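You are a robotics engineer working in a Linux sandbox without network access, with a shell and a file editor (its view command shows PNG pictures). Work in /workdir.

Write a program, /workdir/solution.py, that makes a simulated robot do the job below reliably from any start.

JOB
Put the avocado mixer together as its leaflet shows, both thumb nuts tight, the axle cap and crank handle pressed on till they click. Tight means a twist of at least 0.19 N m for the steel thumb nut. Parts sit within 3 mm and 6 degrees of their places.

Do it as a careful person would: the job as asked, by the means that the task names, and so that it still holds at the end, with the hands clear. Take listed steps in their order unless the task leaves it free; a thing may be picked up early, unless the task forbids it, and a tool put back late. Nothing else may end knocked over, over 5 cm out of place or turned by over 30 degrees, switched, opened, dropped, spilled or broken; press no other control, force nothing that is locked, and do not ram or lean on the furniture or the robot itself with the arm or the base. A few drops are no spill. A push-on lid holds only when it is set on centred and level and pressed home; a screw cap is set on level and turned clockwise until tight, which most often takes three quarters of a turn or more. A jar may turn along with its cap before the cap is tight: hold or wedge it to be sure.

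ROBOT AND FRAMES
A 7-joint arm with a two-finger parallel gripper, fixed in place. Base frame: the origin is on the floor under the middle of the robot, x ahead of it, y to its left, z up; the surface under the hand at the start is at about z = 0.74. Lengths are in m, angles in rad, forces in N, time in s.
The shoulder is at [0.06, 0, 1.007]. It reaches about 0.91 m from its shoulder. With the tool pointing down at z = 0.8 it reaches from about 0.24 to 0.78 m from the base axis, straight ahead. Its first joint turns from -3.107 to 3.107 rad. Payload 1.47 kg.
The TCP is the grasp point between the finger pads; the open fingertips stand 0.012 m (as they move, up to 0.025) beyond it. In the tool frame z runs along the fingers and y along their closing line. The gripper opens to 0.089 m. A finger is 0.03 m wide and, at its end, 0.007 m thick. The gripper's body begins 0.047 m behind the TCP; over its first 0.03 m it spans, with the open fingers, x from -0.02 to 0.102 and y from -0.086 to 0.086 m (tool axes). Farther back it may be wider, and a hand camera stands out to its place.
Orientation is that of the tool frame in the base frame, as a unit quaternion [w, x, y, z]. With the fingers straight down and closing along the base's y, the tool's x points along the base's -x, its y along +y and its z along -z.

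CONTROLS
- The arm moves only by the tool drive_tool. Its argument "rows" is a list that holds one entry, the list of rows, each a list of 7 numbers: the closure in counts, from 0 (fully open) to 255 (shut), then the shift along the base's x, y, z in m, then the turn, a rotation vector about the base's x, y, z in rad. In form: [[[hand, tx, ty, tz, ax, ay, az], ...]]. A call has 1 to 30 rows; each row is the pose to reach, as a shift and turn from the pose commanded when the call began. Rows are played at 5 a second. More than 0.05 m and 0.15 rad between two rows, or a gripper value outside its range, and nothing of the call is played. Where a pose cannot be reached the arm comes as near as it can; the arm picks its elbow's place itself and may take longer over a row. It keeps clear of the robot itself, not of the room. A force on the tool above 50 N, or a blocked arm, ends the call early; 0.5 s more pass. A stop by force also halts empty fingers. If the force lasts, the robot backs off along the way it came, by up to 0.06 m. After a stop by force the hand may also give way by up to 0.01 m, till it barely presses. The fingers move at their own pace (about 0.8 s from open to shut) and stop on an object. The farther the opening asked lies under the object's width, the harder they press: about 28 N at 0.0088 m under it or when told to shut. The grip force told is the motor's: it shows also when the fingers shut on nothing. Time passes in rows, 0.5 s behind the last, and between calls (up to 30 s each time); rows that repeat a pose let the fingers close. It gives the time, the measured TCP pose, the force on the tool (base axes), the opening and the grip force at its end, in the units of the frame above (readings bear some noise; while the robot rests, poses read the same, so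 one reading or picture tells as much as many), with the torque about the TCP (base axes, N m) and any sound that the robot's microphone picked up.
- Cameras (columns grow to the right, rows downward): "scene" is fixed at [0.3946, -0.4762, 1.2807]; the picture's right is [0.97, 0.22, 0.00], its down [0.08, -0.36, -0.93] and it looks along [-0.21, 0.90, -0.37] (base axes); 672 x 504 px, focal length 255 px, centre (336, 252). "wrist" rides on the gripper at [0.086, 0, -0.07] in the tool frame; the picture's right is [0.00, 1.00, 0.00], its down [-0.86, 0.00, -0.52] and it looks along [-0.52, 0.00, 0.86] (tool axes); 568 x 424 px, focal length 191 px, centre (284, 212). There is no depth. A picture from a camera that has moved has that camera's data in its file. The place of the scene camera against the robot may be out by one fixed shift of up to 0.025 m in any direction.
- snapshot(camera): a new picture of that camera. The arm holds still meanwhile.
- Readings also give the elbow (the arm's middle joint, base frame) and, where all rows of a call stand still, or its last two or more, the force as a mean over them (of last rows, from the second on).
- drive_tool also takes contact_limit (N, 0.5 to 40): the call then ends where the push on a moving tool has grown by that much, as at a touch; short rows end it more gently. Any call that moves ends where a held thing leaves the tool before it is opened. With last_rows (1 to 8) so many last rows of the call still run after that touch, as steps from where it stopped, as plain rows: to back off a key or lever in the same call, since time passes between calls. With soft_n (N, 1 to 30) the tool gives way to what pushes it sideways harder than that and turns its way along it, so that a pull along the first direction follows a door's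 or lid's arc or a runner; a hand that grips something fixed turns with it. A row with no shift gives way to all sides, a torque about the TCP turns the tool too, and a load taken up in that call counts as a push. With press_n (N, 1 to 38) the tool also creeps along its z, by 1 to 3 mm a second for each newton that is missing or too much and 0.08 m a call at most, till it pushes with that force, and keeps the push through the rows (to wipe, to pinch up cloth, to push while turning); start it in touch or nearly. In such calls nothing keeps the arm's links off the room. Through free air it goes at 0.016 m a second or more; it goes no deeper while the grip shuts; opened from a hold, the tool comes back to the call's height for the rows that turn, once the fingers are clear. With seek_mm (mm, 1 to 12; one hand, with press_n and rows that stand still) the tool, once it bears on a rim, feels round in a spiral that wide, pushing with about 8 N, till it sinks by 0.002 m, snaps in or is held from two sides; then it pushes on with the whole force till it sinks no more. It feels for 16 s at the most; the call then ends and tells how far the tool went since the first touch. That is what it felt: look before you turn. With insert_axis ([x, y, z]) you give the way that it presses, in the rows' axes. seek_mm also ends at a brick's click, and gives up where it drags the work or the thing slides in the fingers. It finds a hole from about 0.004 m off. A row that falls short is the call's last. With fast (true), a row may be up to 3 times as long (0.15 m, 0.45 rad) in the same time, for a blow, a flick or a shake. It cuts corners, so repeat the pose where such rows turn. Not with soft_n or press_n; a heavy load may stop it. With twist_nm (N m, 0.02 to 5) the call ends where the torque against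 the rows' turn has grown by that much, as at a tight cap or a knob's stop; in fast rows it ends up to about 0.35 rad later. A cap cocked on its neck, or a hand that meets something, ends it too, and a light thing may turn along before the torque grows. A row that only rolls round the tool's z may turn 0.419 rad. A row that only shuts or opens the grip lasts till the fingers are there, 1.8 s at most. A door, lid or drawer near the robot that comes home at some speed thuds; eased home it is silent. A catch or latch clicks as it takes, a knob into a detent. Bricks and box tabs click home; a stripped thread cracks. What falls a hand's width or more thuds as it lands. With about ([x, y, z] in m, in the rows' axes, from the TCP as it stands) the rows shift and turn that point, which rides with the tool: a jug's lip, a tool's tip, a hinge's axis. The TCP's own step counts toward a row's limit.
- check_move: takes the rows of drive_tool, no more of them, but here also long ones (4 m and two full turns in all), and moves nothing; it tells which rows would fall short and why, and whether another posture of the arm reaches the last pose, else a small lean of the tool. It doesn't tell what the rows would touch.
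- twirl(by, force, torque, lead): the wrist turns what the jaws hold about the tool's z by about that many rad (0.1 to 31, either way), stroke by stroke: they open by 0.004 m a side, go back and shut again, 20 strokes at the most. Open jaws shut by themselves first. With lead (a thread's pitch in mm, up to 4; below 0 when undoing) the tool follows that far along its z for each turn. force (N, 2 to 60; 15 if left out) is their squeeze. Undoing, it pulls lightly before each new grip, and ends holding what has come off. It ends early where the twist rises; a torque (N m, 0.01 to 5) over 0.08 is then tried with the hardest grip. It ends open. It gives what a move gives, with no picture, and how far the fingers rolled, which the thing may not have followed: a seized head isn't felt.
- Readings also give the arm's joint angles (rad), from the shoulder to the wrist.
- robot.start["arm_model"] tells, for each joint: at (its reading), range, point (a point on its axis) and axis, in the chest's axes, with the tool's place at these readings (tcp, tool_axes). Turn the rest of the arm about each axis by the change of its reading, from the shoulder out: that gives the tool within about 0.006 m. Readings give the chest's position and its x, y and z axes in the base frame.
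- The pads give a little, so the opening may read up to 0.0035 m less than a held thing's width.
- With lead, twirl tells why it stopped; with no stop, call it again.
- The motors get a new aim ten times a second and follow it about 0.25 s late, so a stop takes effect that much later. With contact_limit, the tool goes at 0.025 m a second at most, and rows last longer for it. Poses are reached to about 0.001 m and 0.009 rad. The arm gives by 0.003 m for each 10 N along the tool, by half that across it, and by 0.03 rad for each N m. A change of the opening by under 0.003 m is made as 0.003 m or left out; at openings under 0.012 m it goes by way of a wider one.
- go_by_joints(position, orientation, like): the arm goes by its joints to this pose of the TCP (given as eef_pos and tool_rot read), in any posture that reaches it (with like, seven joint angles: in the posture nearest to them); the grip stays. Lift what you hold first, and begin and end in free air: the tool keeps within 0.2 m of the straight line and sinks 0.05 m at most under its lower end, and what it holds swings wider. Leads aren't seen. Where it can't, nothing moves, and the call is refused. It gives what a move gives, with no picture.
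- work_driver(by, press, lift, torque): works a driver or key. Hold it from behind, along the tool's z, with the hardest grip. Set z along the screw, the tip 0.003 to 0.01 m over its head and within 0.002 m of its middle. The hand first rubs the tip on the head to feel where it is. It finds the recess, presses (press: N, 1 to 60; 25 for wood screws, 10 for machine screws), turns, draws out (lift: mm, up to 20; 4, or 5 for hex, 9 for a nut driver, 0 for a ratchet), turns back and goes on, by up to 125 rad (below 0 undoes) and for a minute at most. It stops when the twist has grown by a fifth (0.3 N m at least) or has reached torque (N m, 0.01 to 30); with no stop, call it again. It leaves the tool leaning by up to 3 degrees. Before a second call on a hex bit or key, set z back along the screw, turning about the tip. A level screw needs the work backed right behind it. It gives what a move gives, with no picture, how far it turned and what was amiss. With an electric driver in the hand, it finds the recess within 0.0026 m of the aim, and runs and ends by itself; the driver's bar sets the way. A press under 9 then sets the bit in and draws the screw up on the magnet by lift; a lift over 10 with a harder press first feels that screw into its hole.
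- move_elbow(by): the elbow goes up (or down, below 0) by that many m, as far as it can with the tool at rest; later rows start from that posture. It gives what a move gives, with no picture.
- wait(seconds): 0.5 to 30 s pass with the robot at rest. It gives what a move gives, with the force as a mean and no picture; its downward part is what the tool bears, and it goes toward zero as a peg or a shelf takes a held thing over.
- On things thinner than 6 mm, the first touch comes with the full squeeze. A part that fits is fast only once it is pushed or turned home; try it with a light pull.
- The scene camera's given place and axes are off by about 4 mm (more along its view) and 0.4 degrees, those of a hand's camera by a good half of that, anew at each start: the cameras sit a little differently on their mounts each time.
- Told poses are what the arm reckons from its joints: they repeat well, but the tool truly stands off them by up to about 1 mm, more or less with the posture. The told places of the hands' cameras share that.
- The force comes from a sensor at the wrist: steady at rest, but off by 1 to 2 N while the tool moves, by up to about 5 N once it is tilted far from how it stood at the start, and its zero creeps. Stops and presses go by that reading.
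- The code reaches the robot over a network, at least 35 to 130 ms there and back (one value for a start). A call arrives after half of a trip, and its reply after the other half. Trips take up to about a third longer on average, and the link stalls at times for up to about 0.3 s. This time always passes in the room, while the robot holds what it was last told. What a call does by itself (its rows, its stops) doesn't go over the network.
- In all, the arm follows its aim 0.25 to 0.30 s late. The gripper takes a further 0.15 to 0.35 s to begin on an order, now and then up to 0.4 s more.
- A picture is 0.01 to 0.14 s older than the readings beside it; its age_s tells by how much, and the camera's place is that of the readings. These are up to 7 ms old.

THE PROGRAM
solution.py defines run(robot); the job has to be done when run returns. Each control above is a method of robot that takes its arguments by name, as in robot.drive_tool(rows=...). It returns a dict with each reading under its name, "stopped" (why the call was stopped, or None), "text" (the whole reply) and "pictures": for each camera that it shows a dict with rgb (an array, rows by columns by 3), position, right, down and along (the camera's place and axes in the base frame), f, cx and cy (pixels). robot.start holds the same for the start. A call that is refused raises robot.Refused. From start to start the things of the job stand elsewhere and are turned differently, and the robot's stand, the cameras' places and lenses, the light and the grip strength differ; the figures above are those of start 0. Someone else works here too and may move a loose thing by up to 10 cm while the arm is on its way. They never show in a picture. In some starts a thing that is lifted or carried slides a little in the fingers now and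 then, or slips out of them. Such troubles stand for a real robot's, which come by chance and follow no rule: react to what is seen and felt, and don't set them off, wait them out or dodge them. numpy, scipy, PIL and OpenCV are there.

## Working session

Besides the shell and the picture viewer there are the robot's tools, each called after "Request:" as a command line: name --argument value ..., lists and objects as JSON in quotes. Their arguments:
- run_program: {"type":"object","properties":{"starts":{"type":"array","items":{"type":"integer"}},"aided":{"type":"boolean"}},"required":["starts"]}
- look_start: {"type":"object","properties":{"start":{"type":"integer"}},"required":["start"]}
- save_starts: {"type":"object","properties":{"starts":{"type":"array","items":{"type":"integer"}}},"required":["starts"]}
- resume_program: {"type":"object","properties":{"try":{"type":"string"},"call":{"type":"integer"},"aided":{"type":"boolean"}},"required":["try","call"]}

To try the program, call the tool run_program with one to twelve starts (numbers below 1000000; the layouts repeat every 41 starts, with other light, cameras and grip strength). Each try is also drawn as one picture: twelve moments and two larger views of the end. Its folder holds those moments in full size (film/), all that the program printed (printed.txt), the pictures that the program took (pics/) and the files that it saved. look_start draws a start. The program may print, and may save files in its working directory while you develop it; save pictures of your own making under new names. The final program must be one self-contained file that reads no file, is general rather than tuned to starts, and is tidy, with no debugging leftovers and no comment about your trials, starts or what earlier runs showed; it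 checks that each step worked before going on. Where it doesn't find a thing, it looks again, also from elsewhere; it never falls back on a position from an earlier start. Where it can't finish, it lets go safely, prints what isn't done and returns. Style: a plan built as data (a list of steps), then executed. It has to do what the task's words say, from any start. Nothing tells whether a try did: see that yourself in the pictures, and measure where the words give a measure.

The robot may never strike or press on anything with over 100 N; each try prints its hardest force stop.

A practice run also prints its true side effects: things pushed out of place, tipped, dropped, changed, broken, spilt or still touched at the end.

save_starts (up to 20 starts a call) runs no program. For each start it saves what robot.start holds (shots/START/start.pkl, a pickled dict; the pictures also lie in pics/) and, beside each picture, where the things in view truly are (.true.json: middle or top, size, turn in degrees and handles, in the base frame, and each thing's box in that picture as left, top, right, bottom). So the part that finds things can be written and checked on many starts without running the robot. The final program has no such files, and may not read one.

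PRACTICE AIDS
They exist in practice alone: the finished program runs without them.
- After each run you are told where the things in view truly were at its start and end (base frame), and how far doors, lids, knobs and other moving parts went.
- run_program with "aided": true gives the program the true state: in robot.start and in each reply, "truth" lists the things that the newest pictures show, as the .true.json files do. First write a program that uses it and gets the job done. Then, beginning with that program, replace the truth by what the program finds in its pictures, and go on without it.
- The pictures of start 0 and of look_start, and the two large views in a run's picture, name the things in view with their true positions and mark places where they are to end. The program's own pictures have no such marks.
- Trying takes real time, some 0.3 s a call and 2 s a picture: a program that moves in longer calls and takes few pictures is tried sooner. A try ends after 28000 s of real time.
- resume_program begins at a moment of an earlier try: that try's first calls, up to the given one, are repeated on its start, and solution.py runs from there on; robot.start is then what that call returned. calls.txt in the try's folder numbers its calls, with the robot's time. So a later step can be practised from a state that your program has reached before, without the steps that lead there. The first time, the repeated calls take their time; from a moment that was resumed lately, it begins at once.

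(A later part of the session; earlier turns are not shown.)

Request:
run_program --starts '[20,21,22,23,24,25,26,27,28,29]'

```text
start 20: the program ran to its end; ended at 1181 s after 706 calls; force stops 0; side effects: none; picture: runs/031_start20/film.png
truly, at the start (base frame, m): mixer stand middle [0.477, 0.437, 0.831], turned -24.0 degrees; mixer bowl middle [0.292, 0.626, 0.778], turned 45.0 degrees; splash guard middle [0.65, 0.286, 0.751], turned -47.0 degrees; mashing paddle middle [0.184, 0.548, 0.82], turned -45.0 degrees; gear deck middle [0.387, 0.331, 0.761], turned -45.0 degrees; top plate middle [0.335, 0.279, 0.758], turned -45.0 degrees; short axle middle [0.522, 0.202, 0.772], turned -26.0 degrees; crank axle middle [0.565, 0.181, 0.791], turned -26.0 degrees; brass bushing middle [0.607, 0.028, 0.749], turned -178.0 degrees; small gear middle [0.096, 0.457, 0.75], turned 96.0 degrees; double gear middle [0.177, 0.341, 0.758], turned -168.0 degrees; drive gear middle [0.271, 0.255, 0.758], turned -139.0 degrees; spacer sleeve middle [0.594, 0.112, 0.759], turned 151.0 degrees; spacer sleeve middle [0.355, 0.183, 0.759], turned 60.0 degrees; crank arm middle [0.172, 0.614, 0.758], turned -56.0 degrees; steel thumb nut middle [0.739, 0.165, 0.747], turned -10.0 degrees
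truly, at the end (base frame, m): mixer stand middle [0.477, 0.437, 0.831], turned -25.0 degrees; mixer bowl middle [0.478, 0.437, 0.788], turned -22.0 degrees; splash guard middle [0.478, 0.438, 0.831], turned -17.0 degrees; gear deck middle [0.478, 0.438, 0.858], turned -25.0 degrees; top plate middle [0.478, 0.437, 0.905], turned -25.0 degrees; small gear middle [0.478, 0.438, 0.882], turned 35.0 degrees; double gear middle [0.507, 0.424, 0.882], turned 123.0 degrees; drive gear middle [0.535, 0.411, 0.882], turned -144.0 degrees; spacer sleeve middle [0.386, 0.479, 0.883], turned -173.0 degrees; spacer sleeve middle [0.568, 0.395, 0.883], turned 20.0 degrees; crank arm middle [0.51, 0.421, 0.928], turned 155.0 degrees; steel thumb nut middle [0.386, 0.479, 0.914], turned 16.0 degrees; steel thumb nut middle [0.568, 0.396, 0.914], turned -64.0 degrees; crank handle middle [0.485, 0.433, 0.952], turned -55.0 degrees; plate rest middle [0.361, 0.304, 0.747], turned -45.0 degrees; axle holder middle [0.543, 0.193, 0.748], turned -27.0 degrees
[splash guard c83]   TROUBLE it slipped out of the fingers
t=1180 calls=706 cpu=70 mem=287M
The mixer is put together.

start 21: the program ran to its end; ended at 1263 s after 721 calls; force stops 0; side effects: none; picture: runs/031_start21/film.png
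truly, at the start (base frame, m): mixer stand middle [0.602, 0.385, 0.831], turned -120.0 degrees; mixer bowl middle [0.412, 0.492, 0.778], turned -88.0 degrees; splash guard middle [0.688, 0.143, 0.751], turned -45.0 degrees; mashing paddle middle [0.265, 0.398, 0.82], turned -42.0 degrees; gear deck middle [0.495, 0.222, 0.761], turned -56.0 degrees; top plate middle [0.433, 0.181, 0.758], turned -56.0 degrees; short axle middle [0.63, 0.065, 0.772], turned -49.0 degrees; crank axle middle [0.662, 0.029, 0.791], turned -49.0 degrees; brass bushing middle [0.513, -0.03, 0.749], turned -94.0 degrees; small gear middle [0.174, 0.444, 0.75], turned 41.0 degrees; double gear middle [0.372, 0.364, 0.759], turned 54.0 degrees; drive gear middle [0.169, 0.37, 0.768], turned 136.0 degrees; spacer sleeve middle [0.675, -0.101, 0.759], turned -9.0 degrees; spacer sleeve middle [0.668, -0.159, 0.759], turned -21.0 degrees; crank arm middle [0.255, 0.223, 0.755], turned -7.0 degrees; steel thumb nut middle [0.752, 0.059, 0.747], turned -66.0 degrees
truly, at the end (base frame, m): mixer stand middle [0.554, 0.346, 0.831], turned -71.0 degrees; mixer bowl middle [0.554, 0.347, 0.788], turned -35.0 degrees; splash guard middle [0.554, 0.347, 0.831], turned -28.0 degrees; gear deck middle [0.553, 0.346, 0.858], turned -71.0 degrees; top plate middle [0.553, 0.346, 0.905], turned -71.0 degrees; double gear middle [0.563, 0.316, 0.882], turned 89.0 degrees; drive gear middle [0.574, 0.286, 0.882], turned 109.0 degrees; crank arm middle [0.564, 0.311, 0.928], turned 110.0 degrees; steel thumb nut middle [0.586, 0.251, 0.914], turned 41.0 degrees; steel thumb nut middle [0.522, 0.441, 0.914], turned 124.0 degrees; axle cap middle [0.573, 0.287, 0.943], turned 89.0 degrees; crank handle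 middle [0.555, 0.337, 0.952], turned -59.0 degrees; plate rest middle [0.463, 0.201, 0.747], turned -56.0 degrees; peg board middle [0.272, 0.354, 0.754], turned -42.0 degrees; axle holder middle [0.646, 0.047, 0.748], turned -49.0 degrees
t=1263 calls=721 cpu=83 mem=272M
The mixer is put together.

start 22: the program ran to its end; ended at 1294 s after 738 calls; force stops 0; side effects: none; picture: runs/031_start22/film.png
truly, at the start (base frame, m): mixer stand middle [0.455, 0.497, 0.831], turned 45.0 degrees; mixer bowl middle [0.295, 0.648, 0.778], turned 40.0 degrees; splash guard middle [0.603, 0.245, 0.751], turned -44.0 degrees; mashing paddle middle [0.149, 0.513, 0.82], turned -45.0 degrees; gear deck middle [0.372, 0.334, 0.761], turned -46.0 degrees; top plate middle [0.318, 0.283, 0.758], turned -46.0 degrees; short axle middle [0.51, 0.192, 0.772], turned -44.0 degrees; crank axle middle [0.545, 0.159, 0.791], turned -44.0 degrees; brass bushing middle [0.409, 0.08, 0.749], turned -101.0 degrees; small gear middle [0.204, 0.597, 0.75], turned 35.0 degrees; double gear middle [0.079, 0.372, 0.758], turned 168.0 degrees; drive gear middle [0.012, 0.458, 0.758], turned 45.0 degrees; spacer sleeve middle [0.304, 0.148, 0.759], turned 88.0 degrees; spacer sleeve middle [0.633, 0.103, 0.759], turned -136.0 degrees; crank arm middle [0.172, 0.424, 0.765], turned 43.0 degrees; steel thumb nut middle [0.54, 0.421, 0.747], turned -135.0 degrees
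truly, at the end (base frame, m): mixer stand middle [0.405, 0.482, 0.831], turned -10.0 degrees; mixer bowl middle [0.405, 0.482, 0.788], turned -16.0 degrees; splash guard middle [0.405, 0.482, 0.831], turned -24.0 degrees; mashing paddle middle [0.405, 0.482, 0.824], turned -10.0 degrees; gear deck middle [0.406, 0.482, 0.858], turned -11.0 degrees; top plate middle [0.406, 0.482, 0.905], turned -11.0 degrees; double gear middle [0.437, 0.476, 0.882], turned 112.0 degrees; drive gear middle [0.468, 0.47, 0.882], turned -11.0 degrees; spacer sleeve middle [0.307, 0.5, 0.883], turned 122.0 degrees; crank arm middle [0.441, 0.476, 0.928], turned 168.0 degrees; steel thumb nut middle [0.307, 0.5, 0.914], turned -54.0 degrees; steel thumb nut middle [0.504, 0.464, 0.914], turned 35.0 degrees; axle cap middle [0.467, 0.47, 0.943], turned -43.0 degrees; crank handle middle [0.415, 0.481, 0.952], turned 139.0 degrees; plate rest middle [0.344, 0.308, 0.747], turned -46.0 degrees; axle holder middle [0.527, 0.176, 0.748], turned -44.0 degrees
[first nut c398]   TROUBLE the fingers met something on their way down
t=1294 calls=738 cpu=88 mem=290M
The mixer is put together.

start 23: the program ran to its end; ended at 1167 s after 719 calls; force stops 0; side effects: none; picture: runs/031_start23/film.png
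truly, at the start (base frame, m): mixer stand middle [0.544, 0.417, 0.831], turned -45.0 degrees; mixer bowl middle [0.441, 0.711, 0.778], turned -142.0 degrees; splash guard middle [0.718, 0.299, 0.751], turned -61.0 degrees; mashing paddle middle [0.255, 0.548, 0.82], turned -45.0 degrees; gear deck middle [0.458, 0.331, 0.761], turned -45.0 degrees; top plate middle [0.406, 0.279, 0.758], turned -45.0 degrees; short axle middle [0.591, 0.201, 0.772], turned -58.0 degrees; crank axle middle [0.617, 0.16, 0.791], turned -58.0 degrees; brass bushing middle [0.253, 0.339, 0.749], turned 167.0 degrees; small gear middle [0.217, 0.416, 0.75], turned -6.0 degrees; double gear middle [0.384, 0.526, 0.758], turned 28.0 degrees; drive gear middle [0.308, 0.626, 0.758], turned 46.0 degrees; spacer sleeve middle [0.317, 0.273, 0.759], turned -28.0 degrees; spacer sleeve middle [0.466, 0.127, 0.759], turned -100.0 degrees; crank arm middle [0.293, 0.381, 0.76], turned -91.0 degrees; steel thumb nut middle [0.852, 0.189, 0.747], turned 17.0 degrees
truly, at the end (base frame, m): mixer stand middle [0.54, 0.412, 0.831], turned -48.0 degrees; mixer bowl middle [0.541, 0.412, 0.788], turned 172.0 degrees; splash guard middle [0.541, 0.412, 0.831], turned -46.0 degrees; gear deck middle [0.54, 0.412, 0.858], turned -48.0 degrees; top plate middle [0.54, 0.412, 0.905], turned -48.0 degrees; double gear middle [0.561, 0.389, 0.882], turned -5.0 degrees; drive gear middle [0.582, 0.365, 0.882], turned -46.0 degrees; spacer sleeve middle [0.473, 0.487, 0.883], turned -16.0 degrees; crank arm middle [0.562, 0.383, 0.928], turned 135.0 degrees; steel thumb nut middle [0.607, 0.337, 0.914], turned 60.0 degrees; steel thumb nut middle [0.473, 0.486, 0.914], turned -172.0 degrees; axle cap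 middle [0.581, 0.365, 0.943], turned 46.0 degrees; crank handle middle [0.542, 0.402, 0.952], turned 161.0 degrees; plate rest middle [0.431, 0.304, 0.747], turned -45.0 degrees; axle holder middle [0.604, 0.18, 0.748], turned -58.0 degrees; peg board middle [0.26, 0.504, 0.754], turned -45.0 degrees
t=1167 calls=719 cpu=79 mem=287M
The mixer is put together.

start 24: the program ran to its end; ended at 475 s after 212 calls; force stops 0; side effects: none; picture: runs/031_start24/film.png
truly, at the start (base frame, m): mixer stand middle [0.593, 0.514, 0.831], turned -127.0 degrees; mixer bowl middle [0.505, 0.688, 0.778], turned -132.0 degrees; splash guard middle [0.676, 0.366, 0.751], turned -53.0 degrees; mashing paddle middle [0.296, 0.557, 0.82], turned -43.0 degrees; gear deck middle [0.489, 0.339, 0.761], turned -40.0 degrees; top plate middle [0.442, 0.281, 0.758], turned -40.0 degrees; short axle middle [0.634, 0.251, 0.772], turned -45.0 degrees; crank axle middle [0.668, 0.217, 0.791], turned -45.0 degrees; brass bushing middle [0.287, 0.365, 0.749], turned 169.0 degrees; small gear middle [0.237, 0.417, 0.75], turned 132.0 degrees; double gear middle [0.425, 0.558, 0.758], turned -43.0 degrees; drive gear middle [0.19, 0.632, 0.758], turned -51.0 degrees; spacer sleeve middle [0.538, 0.122, 0.759], turned 87.0 degrees; spacer sleeve middle [0.633, 0.143, 0.759], turned 57.0 degrees; crank arm middle [0.22, 0.521, 0.761], turned -152.0 degrees; steel thumb nut middle [0.675, 0.088, 0.747], turned 149.0 degrees
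truly, at the end (base frame, m): mixer stand middle [0.493, 0.44, 0.831], turned -55.0 degrees; mixer bowl middle [0.493, 0.439, 0.788], turned -111.0 degrees; splash guard middle [0.493, 0.44, 0.831], turned 10.0 degrees; mashing paddle middle [0.493, 0.439, 0.824], turned -54.0 degrees; gear deck middle [0.48, 0.306, 0.761], turned -42.0 degrees; top plate middle [0.432, 0.252, 0.758], turned -42.0 degrees; short axle middle [0.634, 0.251, 0.772], turned -45.0 degrees; crank axle middle [0.668, 0.217, 0.791], turned -45.0 degrees; brass bushing middle [0.287, 0.365, 0.749], turned 169.0 degrees; small gear middle [0.225, 0.411, 0.75], turned 131.0 degrees; double gear middle [0.358, 0.49, 0.758], turned -83.0 degrees; drive gear middle [0.19, 0.632, 0.758], turned -51.0 degrees; spacer sleeve middle [0.538, 0.122, 0.759], turned 87.0 degrees; spacer sleeve middle [0.633, 0.143, 0.759], turned 57.0 degrees; crank arm middle [0.189, 0.517, 0.761], turned -166.0 degrees; steel thumb nut middle [0.675, 0.088, 0.747], turned 149.0 degrees
[gear deck c189]   TROUBLE there is no way to take it to its place
[gear deck c194]   TROUBLE there is no way to take it to its place
[gear deck c199]   TROUBLE there is no way to take it to its place
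[gear deck c204]   TROUBLE there is no way to take it to its place
[gear deck c209]   TROUBLE there is no way to take it to its place
t=475 calls=212 cpu=117 mem=287M
Stopped at the gear deck: there is no way to take it to its place. Not fitted: gear deck, bushing, short axle, crank axle, small gear, double gear, drive gear, first sleeve, second sleeve, top plate, first nut, second nut, crank arm, handle, cap.

start 25: the program ran to its end; ended at 1322 s after 784 calls; force stops 0; side effects: none; picture: runs/031_start25/film.png
truly, at the start (base frame, m): mixer stand middle [0.509, 0.288, 0.831], turned -45.0 degrees; mixer bowl middle [0.516, 0.592, 0.778], turned 175.0 degrees; splash guard middle [0.674, 0.135, 0.751], turned -39.0 degrees; mashing paddle middle [0.22, 0.442, 0.82], turned -45.0 degrees; gear deck middle [0.418, 0.232, 0.761], turned -44.0 degrees; top plate middle [0.366, 0.179, 0.758], turned -44.0 degrees; short axle middle [0.519, 0.066, 0.772], turned -75.0 degrees; crank axle middle [0.532, 0.02, 0.791], turned -75.0 degrees; brass bushing middle [0.615, 0.441, 0.749], turned -10.0 degrees; small gear middle [0.192, 0.251, 0.75], turned 3.0 degrees; double gear middle [0.236, 0.187, 0.758], turned 84.0 degrees; drive gear middle [0.253, 0.511, 0.758], turned -10.0 degrees; spacer sleeve middle [0.616, -0.053, 0.759], turned -30.0 degrees; spacer sleeve middle [0.365, 0.081, 0.759], turned -67.0 degrees; crank arm middle [0.095, 0.43, 0.749], turned -82.0 degrees; steel thumb nut middle [0.717, 0.021, 0.747], turned -66.0 degrees
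truly, at the end (base frame, m): mixer stand middle [0.509, 0.288, 0.831], turned -45.0 degrees; mixer bowl middle [0.509, 0.287, 0.788], turned 39.0 degrees; splash guard middle [0.509, 0.288, 0.831], turned -27.0 degrees; mashing paddle middle [0.509, 0.288, 0.824], turned -42.0 degrees; gear deck middle [0.509, 0.288, 0.858], turned -45.0 degrees; top plate middle [0.509, 0.287, 0.905], turned -45.0 degrees; brass bushing middle [0.509, 0.288, 0.863], turned -26.0 degrees; small gear middle [0.509, 0.288, 0.882], turned 78.0 degrees; double gear middle [0.532, 0.265, 0.882], turned 174.0 degrees; drive gear middle [0.554, 0.242, 0.882], turned -45.0 degrees; spacer sleeve middle [0.439, 0.359, 0.883], turned -36.0 degrees; crank arm middle [0.534, 0.261, 0.928], turned 135.0 degrees; steel thumb nut middle [0.579, 0.217, 0.914], turned 68.0 degrees; steel thumb nut middle [0.439, 0.359, 0.914], turned 72.0 degrees; axle cap middle [0.552, 0.243, 0.943], turned 62.0 degrees; crank handle middle [0.514, 0.28, 0.952], turned -87.0 degrees
t=1322 calls=784 cpu=83 mem=277M
The mixer is put together.

start 26: the program ran to its end; ended at 1600 s after 995 calls; force stops 0; side effects: none; picture: runs/031_start26/film.png
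truly, at the start (base frame, m): mixer stand middle [0.656, -0.101, 0.831], turned 167.0 degrees; mixer bowl middle [0.521, 0.074, 0.778], turned -91.0 degrees; splash guard middle [0.559, -0.27, 0.751], turned 178.0 degrees; mashing paddle middle [0.396, 0.189, 0.82], turned -93.0 degrees; gear deck middle [0.416, -0.125, 0.761], turned -84.0 degrees; top plate middle [0.342, -0.133, 0.758], turned -84.0 degrees; short axle middle [0.444, -0.297, 0.772], turned -111.0 degrees; crank axle middle [0.427, -0.342, 0.791], turned -111.0 degrees; brass bushing middle [0.374, -0.434, 0.749], turned 113.0 degrees; small gear middle [0.671, 0.063, 0.75], turned 143.0 degrees; double gear middle [0.256, 0.17, 0.758], turned 11.0 degrees; drive gear middle [0.26, -0.136, 0.758], turned -29.0 degrees; spacer sleeve middle [0.361, -0.287, 0.759], turned 39.0 degrees; spacer sleeve middle [0.3, -0.486, 0.759], turned -77.0 degrees; crank arm middle [0.507, 0.189, 0.755], turned -151.0 degrees; steel thumb nut middle [0.321, -0.35, 0.747], turned -108.0 degrees
truly, at the end (base frame, m): mixer stand middle [0.599, -0.097, 0.831], turned 164.0 degrees; mixer bowl middle [0.598, -0.097, 0.788], turned -106.0 degrees; splash guard middle [0.599, -0.096, 0.831], turned -153.0 degrees; mashing paddle middle [0.599, -0.097, 0.824], turned 164.0 degrees; gear deck middle [0.599, -0.097, 0.858], turned 164.0 degrees; top plate middle [0.599, -0.097, 0.905], turned 164.0 degrees; short axle middle [0.568, -0.088, 0.88], turned -31.0 degrees; crank axle middle [0.538, -0.079, 0.899], turned -70.0 degrees; brass bushing middle [0.599, -0.097, 0.863], turned 157.0 degrees; small gear middle [0.599, -0.096, 0.882], turned 43.0 degrees; double gear middle [0.568, -0.087, 0.882], turned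 -35.0 degrees; drive gear middle [0.538, -0.079, 0.882], turned -10.0 degrees; spacer sleeve middle [0.695, -0.124, 0.883], turned 67.0 degrees; spacer sleeve middle [0.503, -0.069, 0.883], turned -33.0 degrees; crank arm middle [0.513, 0.12, 0.755], turned -180.0 degrees; steel thumb nut middle [0.503, -0.07, 0.914], turned -78.0 degrees
[crank arm c715]   TROUBLE there is no way to take it to its place
[crank arm c791]   TROUBLE there is no way to take it to its place
[crank arm c860]   TROUBLE there is no way to take it to its place
[crank arm c926]   TROUBLE there is no way to take it to its place
[crank arm c992]   TROUBLE there is no way to take it to its place
t=1600 calls=995 cpu=124 mem=272M
Stopped at the crank arm: there is no way to take it to its place. Not fitted: crank arm, handle, cap.

start 27: the program ran to its end; ended at 1392 s after 821 calls; force stops 0; side effects: none; picture: runs/031_start27/film.png
truly, at the start (base frame, m): mixer stand middle [0.597, 0.363, 0.831], turned -143.0 degrees; mixer bowl middle [0.416, 0.507, 0.778], turned 38.0 degrees; splash guard middle [0.708, 0.101, 0.751], turned -40.0 degrees; mashing paddle middle [0.238, 0.414, 0.82], turned -46.0 degrees; gear deck middle [0.467, 0.194, 0.761], turned -44.0 degrees; top plate middle [0.415, 0.141, 0.758], turned -44.0 degrees; short axle middle [0.562, 0.065, 0.772], turned -35.0 degrees; crank axle middle [0.602, 0.037, 0.791], turned -35.0 degrees; brass bushing middle [0.572, -0.018, 0.749], turned 13.0 degrees; small gear middle [0.311, 0.148, 0.75], turned 127.0 degrees; double gear middle [0.347, 0.403, 0.758], turned 106.0 degrees; drive gear middle [0.139, 0.32, 0.758], turned -104.0 degrees; spacer sleeve middle [0.64, -0.007, 0.759], turned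 -93.0 degrees; spacer sleeve middle [0.601, 0.164, 0.759], turned 149.0 degrees; crank arm middle [0.212, 0.252, 0.755], turned -56.0 degrees; steel thumb nut middle [0.677, 0.256, 0.747], turned -19.0 degrees
truly, at the end (base frame, m): mixer stand middle [0.493, 0.354, 0.831], turned 173.0 degrees; mixer bowl middle [0.493, 0.354, 0.788], turned 2.0 degrees; splash guard middle [0.493, 0.355, 0.831], turned -17.0 degrees; mashing paddle middle [0.493, 0.354, 0.824], turned -8.0 degrees; gear deck middle [0.493, 0.355, 0.858], turned 173.0 degrees; top plate middle [0.493, 0.354, 0.905], turned 172.0 degrees; small gear middle [0.493, 0.354, 0.882], turned 112.0 degrees; double gear middle [0.461, 0.359, 0.882], turned -67.0 degrees; drive gear middle [0.43, 0.363, 0.882], turned 172.0 degrees; spacer sleeve middle [0.394, 0.367, 0.883], turned -86.0 degrees; spacer sleeve middle [0.592, 0.341, 0.883], turned 172.0 degrees; crank arm middle [0.456, 0.358, 0.928], turned -9.0 degrees; steel thumb nut middle [0.592, 0.341, 0.914], turned -13.0 degrees; steel thumb nut middle [0.394, 0.367, 0.914], turned 176.0 degrees; axle cap middle [0.43, 0.362, 0.943], turned -85.0 degrees; crank handle middle [0.483, 0.354, 0.952], turned -97.0 degrees
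t=1392 calls=821 cpu=92 mem=284M
The mixer is put together.

start 28: the program ran to its end; ended at 883 s after 454 calls; force stops 0; side effects: none; picture: runs/031_start28/film.png
truly, at the start (base frame, m): mixer stand middle [0.491, 0.448, 0.831], turned -42.0 degrees; mixer bowl middle [0.385, 0.703, 0.778], turned 61.0 degrees; splash guard middle [0.654, 0.312, 0.751], turned -48.0 degrees; mashing paddle middle [0.22, 0.583, 0.82], turned -45.0 degrees; gear deck middle [0.422, 0.354, 0.761], turned -42.0 degrees; top plate middle [0.372, 0.299, 0.758], turned -42.0 degrees; short axle middle [0.556, 0.262, 0.772], turned -46.0 degrees; crank axle middle [0.59, 0.228, 0.791], turned -46.0 degrees; brass bushing middle [0.534, 0.119, 0.749], turned 27.0 degrees; small gear middle [0.178, 0.456, 0.75], turned -29.0 degrees; double gear middle [0.08, 0.549, 0.758], turned 42.0 degrees; drive gear middle [0.128, 0.494, 0.758], turned 86.0 degrees; spacer sleeve middle [0.733, 0.359, 0.759], turned 133.0 degrees; spacer sleeve middle [0.826, 0.241, 0.759], turned 158.0 degrees; crank arm middle [0.221, 0.392, 0.755], turned 16.0 degrees; steel thumb nut middle [0.459, 0.171, 0.747], turned 76.0 degrees
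truly, at the end (base frame, m): mixer stand middle [0.491, 0.448, 0.831], turned -42.0 degrees; mixer bowl middle [0.492, 0.448, 0.788], turned -101.0 degrees; splash guard middle [0.492, 0.448, 0.831], turned -31.0 degrees; gear deck middle [0.491, 0.448, 0.858], turned -42.0 degrees; top plate middle [0.491, 0.448, 0.905], turned -42.0 degrees; crank axle middle [0.539, 0.405, 0.899], turned -99.0 degrees; double gear middle [0.515, 0.426, 0.882], turned -80.0 degrees; drive gear middle [0.539, 0.405, 0.882], turned 81.0 degrees; spacer sleeve middle [0.417, 0.515, 0.883], turned -161.0 degrees; crank arm middle [0.221, 0.392, 0.755], turned 16.0 degrees; steel thumb nut middle [0.459, 0.171, 0.747], turned 76.0 degrees; axle cap middle [0.672, 0.094, 0.747], turned 112.0 degrees; crank handle middle [0.7, 0.2, 0.752], turned 42.0 degrees; plate rest middle [0.396, 0.326, 0.747], turned -42.0 degrees; axle holder middle [0.573, 0.245, 0.748], turned -46.0 degrees
[bowl c67]   TROUBLE it does not sit in its place
[double gear c257]   TROUBLE it slipped out of the fingers
[first nut c415]   TROUBLE it slipped out of the fingers
[first nut c436]   TROUBLE there is no way to take it to its place
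[first nut c441]   TROUBLE there is no way to take it to its place
[first nut c446]   TROUBLE there is no way to take it to its place
[first nut c451]   TROUBLE there is no way to take it to its place
t=883 calls=454 cpu=185 mem=275M
Stopped at the first nut: there is no way to take it to its place. Not fitted: first nut, second nut, crank arm, handle, cap.

start 29: the program ran to its end; ended at 1075 s after 649 calls; force stops 0; side effects: none; picture: runs/031_start29/film.png
truly, at the start (base frame, m): mixer stand middle [0.573, -0.127, 0.831], turned -96.0 degrees; mixer bowl middle [0.687, 0.09, 0.778], turned -23.0 degrees; splash guard middle [0.561, -0.332, 0.751], turned -93.0 degrees; mashing paddle middle [0.418, 0.157, 0.82], turned -90.0 degrees; gear deck middle [0.43, -0.145, 0.761], turned 100.0 degrees; top plate middle [0.373, -0.12, 0.758], turned -80.0 degrees; short axle middle [0.415, -0.319, 0.772], turned -98.0 degrees; crank axle middle [0.408, -0.367, 0.791], turned -98.0 degrees; brass bushing middle [0.537, -0.433, 0.749], turned -3.0 degrees; small gear middle [0.285, -0.048, 0.75], turned -78.0 degrees; double gear middle [0.285, 0.131, 0.758], turned -166.0 degrees; drive gear middle [0.408, 0.044, 0.768], turned -70.0 degrees; spacer sleeve middle [0.584, -0.444, 0.759], turned -164.0 degrees; spacer sleeve middle [0.482, -0.448, 0.759], turned -108.0 degrees; crank arm middle [0.554, 0.07, 0.755], turned -45.0 degrees; steel thumb nut middle [0.36, -0.474, 0.747], turned -82.0 degrees
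truly, at the end (base frame, m): mixer stand middle [0.572, -0.127, 0.831], turned -95.0 degrees; mixer bowl middle [0.572, -0.126, 0.788], turned -102.0 degrees; splash guard middle [0.572, -0.126, 0.831], turned -83.0 degrees; mashing paddle middle [0.572, -0.126, 0.824], turned -95.0 degrees; gear deck middle [0.572, -0.126, 0.858], turned -95.0 degrees; top plate middle [0.572, -0.127, 0.905], turned -96.0 degrees; brass bushing middle [0.572, -0.126, 0.863], turned -9.0 degrees; small gear middle [0.571, -0.126, 0.882], turned -36.0 degrees; double gear middle [0.569, -0.158, 0.882], turned -125.0 degrees; drive gear middle [0.566, -0.19, 0.882], turned -93.0 degrees; spacer sleeve middle [0.582, -0.027, 0.883], turned -125.0 degrees; spacer sleeve middle [0.563, -0.226, 0.883], turned -161.0 degrees; crank arm middle [0.566, -0.163, 0.928], turned 89.0 degrees; steel thumb nut middle [0.582, -0.027, 0.914], turned -41.0 degrees; steel thumb nut middle [0.563, -0.226, 0.914], turned 97.0 degrees; axle cap middle [0.566, -0.189, 0.943], turned -12.0 degrees
[top plate c327]   TROUBLE it slipped out of the fingers
t=1075 calls=649 cpu=73 mem=287M
The mixer is put together.
```

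```bash
cd /workdir/runs; g(){ grep -v 'row 1$' | cut -c1-150; }; echo ---24; grep -E 'pulls|DRAG|dragged|calib|TROUBLE|^==|plan' 031_start24/log.txt | g | head -50; echo ---26; awk '/== 15 /,0' 031_start26/log.txt | g | head -30; echo ---28; awk '/== 13 /,0' 031_start28/log.txt | g | head -34
```

```text
---24
calibration [-1.85 -0.32 -1.53] [-4.   3.3 -0.3] missing []
pulls 200 [(-1, 180), (-1, 210), (-1, 240), (-1, 240)]
   dragged [ 3.5  7.4 -0.2] [0.08, -0.08, 0.08]  w 7.7
   DRAG -1 [0.5923 0.5144] 52.8 [-0.0431 -0.0298] tool 133
   DRAGGED [0.5554 0.4795] 48.1
pulls 149 [(1, 150), (1, 120), (1, 150), (-1, 0), (-1, 330), (-1, 330), (-1, 330), (1, 150), (1, 150), (1, 180), (1, 150), (1, 180), (-1, 330), (1, 18
   dragged [ 5.3 -0.2 -0.3] [0.09, -0.16, 0.12]  w 7.7
   DRAG 1 [0.5554 0.4795] 48.1 [-0.0305  0.0278] tool 45
   DRAGGED [0.5405 0.496 ] 59.2
pulls 148 [(-1, 330), (-1, 0), (-1, 330), (-1, 330), (1, 150), (1, 150), (1, 150), (1, 180), (1, 180), (1, 180), (-1, 330)]
   dragged [-6.3 -1.2  0.6] [-0.1, 0.01, 0.1]  w 7.7
   DRAG -1 [0.5405 0.496 ] 59.2 [ 0.0495 -0.0225] tool 74
   DRAGGED [0.5671 0.4835] 73.1
pulls 149 [(1, 150), (1, 150), (1, 150), (1, 180), (1, 180), (-1, 0), (1, 210)]
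   dragged [ 3.5  3.7 -0.3] [0.09, -0.08, 0.07]  w 7.7
   DRAG 1 [0.5671 0.4835] 73.1 [-0.0552  0.0246] tool 62
   DRAGGED [0.5399 0.5042] 89.3
pulls 132 [(1, 180), (1, 180), (-1, 330)]
   dragged [ 4.   3.9 -0.2] [0.03, -0.16, 0.08]  w 7.7
   DRAG 1 [0.5399 0.5042] 89.3 [-0.0304  0.0012] tool 81
   DRAGGED [0.5237 0.5064] 97.4
pulls 115 []
== 0 bowl call 93 t=211 cpu=46
   plan bowl 7 2.6 pitch 24 4.5 [-52.4  14.1  64.5] roll 15 16
== 1 paddle call 113 t=255 cpu=48
   plan paddle 7 0.8 pitch 8 8.66 [  0.    0.  128.5] roll 40 20
== 2 splash guard call 133 t=286 cpu=50
   plan splash guard 7 2.5 pitch 0 26 [ 0.   0.  16.8] roll -1 5
== 3 gear deck call 153 t=319 cpu=52
pulls 115 [(-1, 240), (-1, 240), (-1, 240), (-1, 240), (-1, 240), (-1, 240), (-1, 240), (-1, 270)]
   dragged [-3.2  9.4 -0.3] [0.1, -0.21, 0.06]  w 7.7
   DRAG -1 [0.5237 0.5067] -82.7 [-0.0374 -0.0438] tool 38
   DRAGGED [0.5083 0.4686] -69.8
pulls 58 [(-1, 240), (-1, 240), (-1, 240), (-1, 210)]
   dragged [ 0.8  9.2 -0.1] [0.21, 0.02, 0.05]  w 7.7
   DRAG -1 [0.5083 0.4686] -69.8 [-0.0387 -0.0419] tool 99
   DRAGGED [0.4925 0.4405] -54.7
pulls 3 []
   plan gear deck 7 inf
   plan gear deck 31 inf
   plan gear deck 13 inf
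  TROUBLE there is no way to take it to its place
pulls 3 []
   plan gear deck 7 inf
   plan gear deck 31 inf
   plan gear deck 13 inf
  TROUBLE there is no way to take it to its place
pulls 3 []
   plan gear deck 7 inf
   plan gear deck 31 inf
---26
== 15 crank arm call 650 t=1045 cpu=64
   search crank arm 0.53
   located c654 p112 [0.506 0.19  0.756] r 0.48 fit 0.62 
   plan crank arm 7 inf
   plan crank arm 31 0.8 pitch -8 20 [ 0.  0. 17.] roll 6 8
   there? 0.59 of 0.59, fit 0.62 [0.8 0.  0. ]
   picked w 20.0 [-0.  -0.  -0.4] [ 0.9 -0.7 -0.6]
   search crank arm 0.47
   located c667 p115 [0.517 0.177 0.754] r 0.49 fit 0.58 
   plan crank arm 7 inf
   plan crank arm 13 inf
   plan crank arm 31 0.8 pitch -8 20 [ 0.  0. 17.] roll 10 9
   there? 0.58 of 0.58, fit 0.58 [ 0.  -0.8  0. ]
   picked w 20.0 [0.1 0.  0.2] [ 0.8 -0.7 -0.5]
   search crank arm 0.48
   located c680 p118 [0.516 0.171 0.755] r 0.49 fit 0.59 
   plan crank arm 7 inf
   plan crank arm 13 inf
   plan crank arm 31 0.8 pitch -8 20 [ 0.  0. 17.] roll 10 9
   there? 0.59 of 0.59, fit 0.59 [0.8 0.  0. ]
   picked w 20.0 [0.1 0.  0. ] [ 0.7 -0.7 -0.6]
   search crank arm 0.48
   located c693 p121 [0.517 0.165 0.755] r 0.49 fit 0.59 
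   plan crank arm 7 inf
   plan crank arm 13 inf
   plan crank arm 31 0.8 pitch -8 20 [ 0.  0. 17.] roll 11 10
   there? 0.60 of 0.60, fit 0.59 [0. 0. 0.]
   picked w 20.0 [ 0.1 -0.  -0.3] [ 0.6 -1.  -0.9]
   search crank arm 0.49
   located c706 p124 [0.517 0.158 0.755] r 0.48 fit 0.59 
---28
== 13 first nut call 404 t=695 cpu=65
   search first nut 0.66
   located c408 p105 [0.738 0.101 0.747] r 0.69 fit 0.77 
   plan first nut 7 1.3 pitch 0 26 [0.  0.  8.4] roll -24 -7
   there? 0.63 of 0.63, fit 0.77 [ 0.8 -0.8  0. ]
   picked w 25.5 [-0.2  0.   0. ] [-0.  -0.   0.8]
     >> 414 heard thud
     >> 414 stopped in row 13: the held thing left the tool; the commanded pose is now the measured one
  TROUBLE it slipped out of the fingers
   stand jump 0.1 fit 0.59
   seated? 0.18 0.19 [ 1.5 -1.8 -3. ] [ 0.3 -0.7 40.4] tilt 0.8
   seat c420 p108  stand 
   search first nut 0.17
   not at first nut [0.589 0.368 0.747] 1
   search first nut 0.63
   located c436 p116 [0.46  0.172 0.747] r 0.44 fit 0.73 
   plan first nut 7 inf
   plan first nut 31 inf
   plan first nut 31 inf
   plan first nut 31 inf
   plan first nut 13 inf
  TROUBLE there is no way to take it to its place
   search first nut 0.71
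   located c441 p118 [0.459 0.172 0.746] r 0.43 fit 0.80 
   plan first nut 7 inf
   plan first nut 31 inf
   plan first nut 31 inf
   plan first nut 31 inf
   plan first nut 13 inf
  TROUBLE there is no way to take it to its place
   search first nut 0.71
   located c446 p120 [0.459 0.172 0.746] r 0.43 fit 0.82 
   plan first nut 7 inf
   plan first nut 31 inf
```

```bash
cd /workdir/dev; sed -n 200,275p src/70_grasp.py; cat src/45_relief.py | sed -n 20,125p
```

```text
        skin, seat = hand_skin(grip.width * MM, (grip.width + 7) * MM), self.bench.stand.pose(nut.seat.p)
        for pitch in (0, 10, 20, 28, 36):
            tool = pointing_down(np.zeros(3), 0, pitch * DEG)
            tool = tool.shifted(UP * 4.5 * MM - tool((-min(pitch / 2.5, 11) * MM, 0, fingertip(grip.width * MM))))
            tool = tool.shifted(UP * (4.5 * MM - tool(finger_skin(grip.width * MM))[:, 2].min()))
            tools = [upright(seat, azimuth(seat) + roll * DEG) @ tool for roll in range(130, -131, -5)]
            free = [reachable(pose.shifted(UP * 0.02)) and relief.depth(relief.near, pose(skin)) < 0 for pose in tools]
            for clear, run in itertools.groupby(range(len(tools)), free.__getitem__):
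                run = list(run)
                if clear and len(run) > 6:
                    strokes.append((min(len(run), 16) - pitch / 4 + len(run) / 100, tools[run[0]], (len(run) - 1) * 5 * DEG))
        return max(strokes, key=lambda stroke: stroke[0])[1:] if strokes else None


# ---------------------------------------------------------------- bringing the stand within reach

EASY_REACH = 0.64
TRAIL = 0.21
PULL = 0.015


def post_of(pose, side):
    return pose(side * POST * MM * EX)


def overreach(pose):
    """How far the posts stand beyond easy reach; the farther one counts most."""
    return float(np.sort([max(0, radius(post_of(pose, side)) - EASY_REACH) for side in (1, -1)]) @ (0.4, 1))


def trailed(pose, side, shift):
    """The stand's pose after a short pull at one of its posts, which it follows like a trailer."""
    axis = unit(TRAIL * side * pose.R[:, 0] + shift)
    return upright(post_of(pose, side) + shift - POST * MM * axis, bearing(side * axis))


def plan_pulls(bench):
    """The (side, direction) of the pulls that bring both posts as near as the room on the table allows."""
    start, room = bench.stand.pose, bench.room(bench.stand)
    outline = along_ring(bench.stand.shape.blocks[0].low, 8 * MM)[0]
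    least = min(7 * MM, WORLD.read(room, start(outline)).min())
    beam = [(overreach(start), 0, start, [])]
    best = (overreach(start) - 8 * MM, [])
    for _ in range(20):
        grown = {}
        for (_, effort, pose, moves), side, angle in itertools.product(beam, (1, -1), np.arange(12) * 30 * DEG):
            new = trailed(pose, side, PULL * heading(angle))
            if radius(post_of(pose, side)) < 0.79 and WORLD.read(room, new(outline)).min() >= least:
                same = moves and moves[-1][0] == side and abs(wrap(moves[-1][1] - angle)) < 40 * DEG
                spent = effort + (0.7 if same else 3.5) * MM
                entry = (overreach(new) + spent, spent, new, moves + [(side, angle)])
                key = (*np.round(new.p[:2] / 0.009), round(new.yaw / (4 * DEG)))
                grown[key] = min(grown.get(key, entry), entry, key=lambda option: option[0])
        beam = sorted(grown.values(), key=lambda option: option[0])[:50]
        if beam and beam[0][0] < best[0]:
            best = beam[0][0], beam[0][3]
    return best[1]


def pulling_pose(bench, side, shift):
    """A tool pose that holds a post for a pull, with the pads across the pull where the reach allows; or None."""
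    post, relief, skin = post_of(bench.stand.pose, side), bench.relief(), hand_skin(30 * MM)
    options = []
    for roll, pitch in itertools.product(range(-105, 106, 15), (0, 10, 20, 30, 38)):
        tool = pointing_down(np.zeros(3), azimuth(post) + roll * DEG, pitch * DEG)
        tool = tool.shifted(post + UP * 0.13 - tool((-pitch / 3.5 * MM, 0, fingertip(8 * MM))))
        options.append((pitch / 15 + 2 * abs(heading(azimuth(post) + roll * DEG) @ unit(shift)), tool))
    return cheapest(options, lambda tool: (awkwardness(tool, skin, relief, 0.065) if reachable(tool.shifted(shift + UP * 0.065))
                                           else np.inf, tool), 40)[1]
@functools.lru_cache(maxsize=100)
def finger_skin(opening):
    half, tip = opening / 2 / MM, fingertip(opening) / MM
    sections = ((0, 7, tip - 15, tip, 3.8), (0, 15, tip - 50, tip - 15, 5), (0, 32, tip - 62, tip - 45, 8),
                (0, 48, tip - 88, tip - 62, 8))
    return np.vstack([box_skin(-15, 15, side * (half + a), side * (half + b), z0, z1, spacing)
                      for side in (1, -1) for a, b, z0, z1, spacing in sections])


def hand_skin(*openings):
    return np.vstack([BODY_SKIN, *map(finger_skin, openings)])


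def forearm_skin(tool):
    """Points under the wrist and the forearm, with the elbow up."""
    wrist = wrist_centre(tool)
    side = unit(np.cross(SHOULDER - wrist, UP))
    spine = wrist + np.arange(-0.03, 0.26, 0.03)[:, None] * forearm(wrist)
    return np.vstack([spine + 0.055 * (np.sin(a) * side - np.cos(a) * UP) for a in (-1.2, -0.6, 0, 0.6, 1.2)])


def footprint(corners):
    return cv2.convexHull(WORLD.cells(corners)[:, ::-1])


def distance_to(mask):
    return cv2.distanceTransform(np.uint8(mask == 0), cv2.DIST_L2, 5) * WORLD.step


def covered(things):
    mask = np.zeros((WORLD.side, WORLD.side), np.uint8)
    for shape, pose in things:
        for block in shape.blocks:
            cv2.fillConvexPoly(mask, footprint(pose(np.vstack([block.low, block.high]))), 1)
    return mask


def sky(views, things, levels):
    """For each level, the cells through which some view sees bare table or one of the things."""
    empty = np.zeros((len(levels), WORLD.side, WORLD.side), bool)
    for view in views:
        bare = np.uint8(view.colours["table"] > 128) | cv2.dilate(view.outline(things), disc(2))
        bare = cv2.morphologyEx(bare * view.clear, cv2.MORPH_OPEN, disc(2))
        near = WORLD.nearness(view) > 0.65 ** -2
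        for layer, level in zip(empty, levels):
            layer |= near & (WORLD.project(view, bare, TABLE + level) > 0)
    return empty


def table_top(views):
    """The cells within the outline of the blue table."""
    blue = cv2.morphologyEx(np.uint8(WORLD.shares(views, "table", [TABLE])[0] > 0.5), cv2.MORPH_OPEN, disc(3))
    _, labels, stats, _ = cv2.connectedComponentsWithStats(blue)
    areas = stats[1:, cv2.CC_STAT_AREA]
    top = np.zeros_like(blue)
    if len(areas):
        pieces = np.isin(labels, 1 + np.flatnonzero(areas > 0.1 * areas.max()))
        cv2.fillConvexPoly(top, cv2.convexHull(cv2.findNonZero(np.uint8(pieces))), 1)
    return top > 0


def depth_behind(mask):
    """How far each cell of a mask lies behind the mask's edge, as seen from the robot."""
    half = WORLD.side // 2
    polar = cv2.warpPolar(np.uint8(mask), (half, 1440), (half, half), half, cv2.WARP_FILL_OUTLIERS)
    steps = np.arange(half, dtype=np.float32)
    runs = steps - np.maximum.accumulate(np.where(polar > 0, 0, steps), 1)
    return WORLD.step * cv2.warpPolar(runs, mask.shape, (half, half), half, cv2.WARP_INVERSE_MAP | cv2.WARP_FILL_OUTLIERS)


def carve(views, things, top):
    """The heights of all that isn't among the things. What hides the table behind it is taken to lean back."""
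    levels = np.array([0, 8, 16, 28, 45, 65, 90, 120, 160, 210, 270]) * MM
    heights, solid = np.zeros(top.shape, np.float32), top
    for empty, level in zip(sky(views, things, levels[:-1]), levels[1:]):
        solid = solid & ~empty
        heights[solid] = level
    heights = cv2.morphologyEx(heights, cv2.MORPH_OPEN, disc(1))
    return TABLE + np.minimum(heights, np.maximum(0.065, 1.8 * depth_behind(heights > 0)))


class Relief:
    """The heights of all that stands on the table: of the known things exactly, and of everything grown by two margins."""

    def __init__(self, things, ground):
        self.exact = np.full_like(ground, TABLE)
        tops = [pose(np.vstack([block.low, block.high])) for shape, pose in things for block in shape.blocks]
        for corners in sorted(tops, key=lambda points: points[:, 2].max()):
            cv2.fillConvexPoly(self.exact, footprint(corners), float(corners[:, 2].max()))
        self.near = np.maximum(cv2.dilate(self.exact, disc(2)), ground)
        self.wide = cv2.dilate(self.near, disc(7))
        self.ground = ground

    @staticmethod
    def depth(layer, points):
        """How far the deepest of the points lies under a layer's top."""
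        return float((WORLD.read(layer, points) - points[:, 2]).max())

    def crowding(self, points):
        """Zero for points in the clear, about one for points close to something, ten or more where they hit it."""
        depths = [self.depth(layer, points) / MM for layer in (self.exact, self.ground, self.near, self.wide)]
        return float(np.clip(np.array(depths) / (1, 10, 4, 20), 0, (5, 6, 1.5, 1)) @ (10, 1, 1, 1))
```

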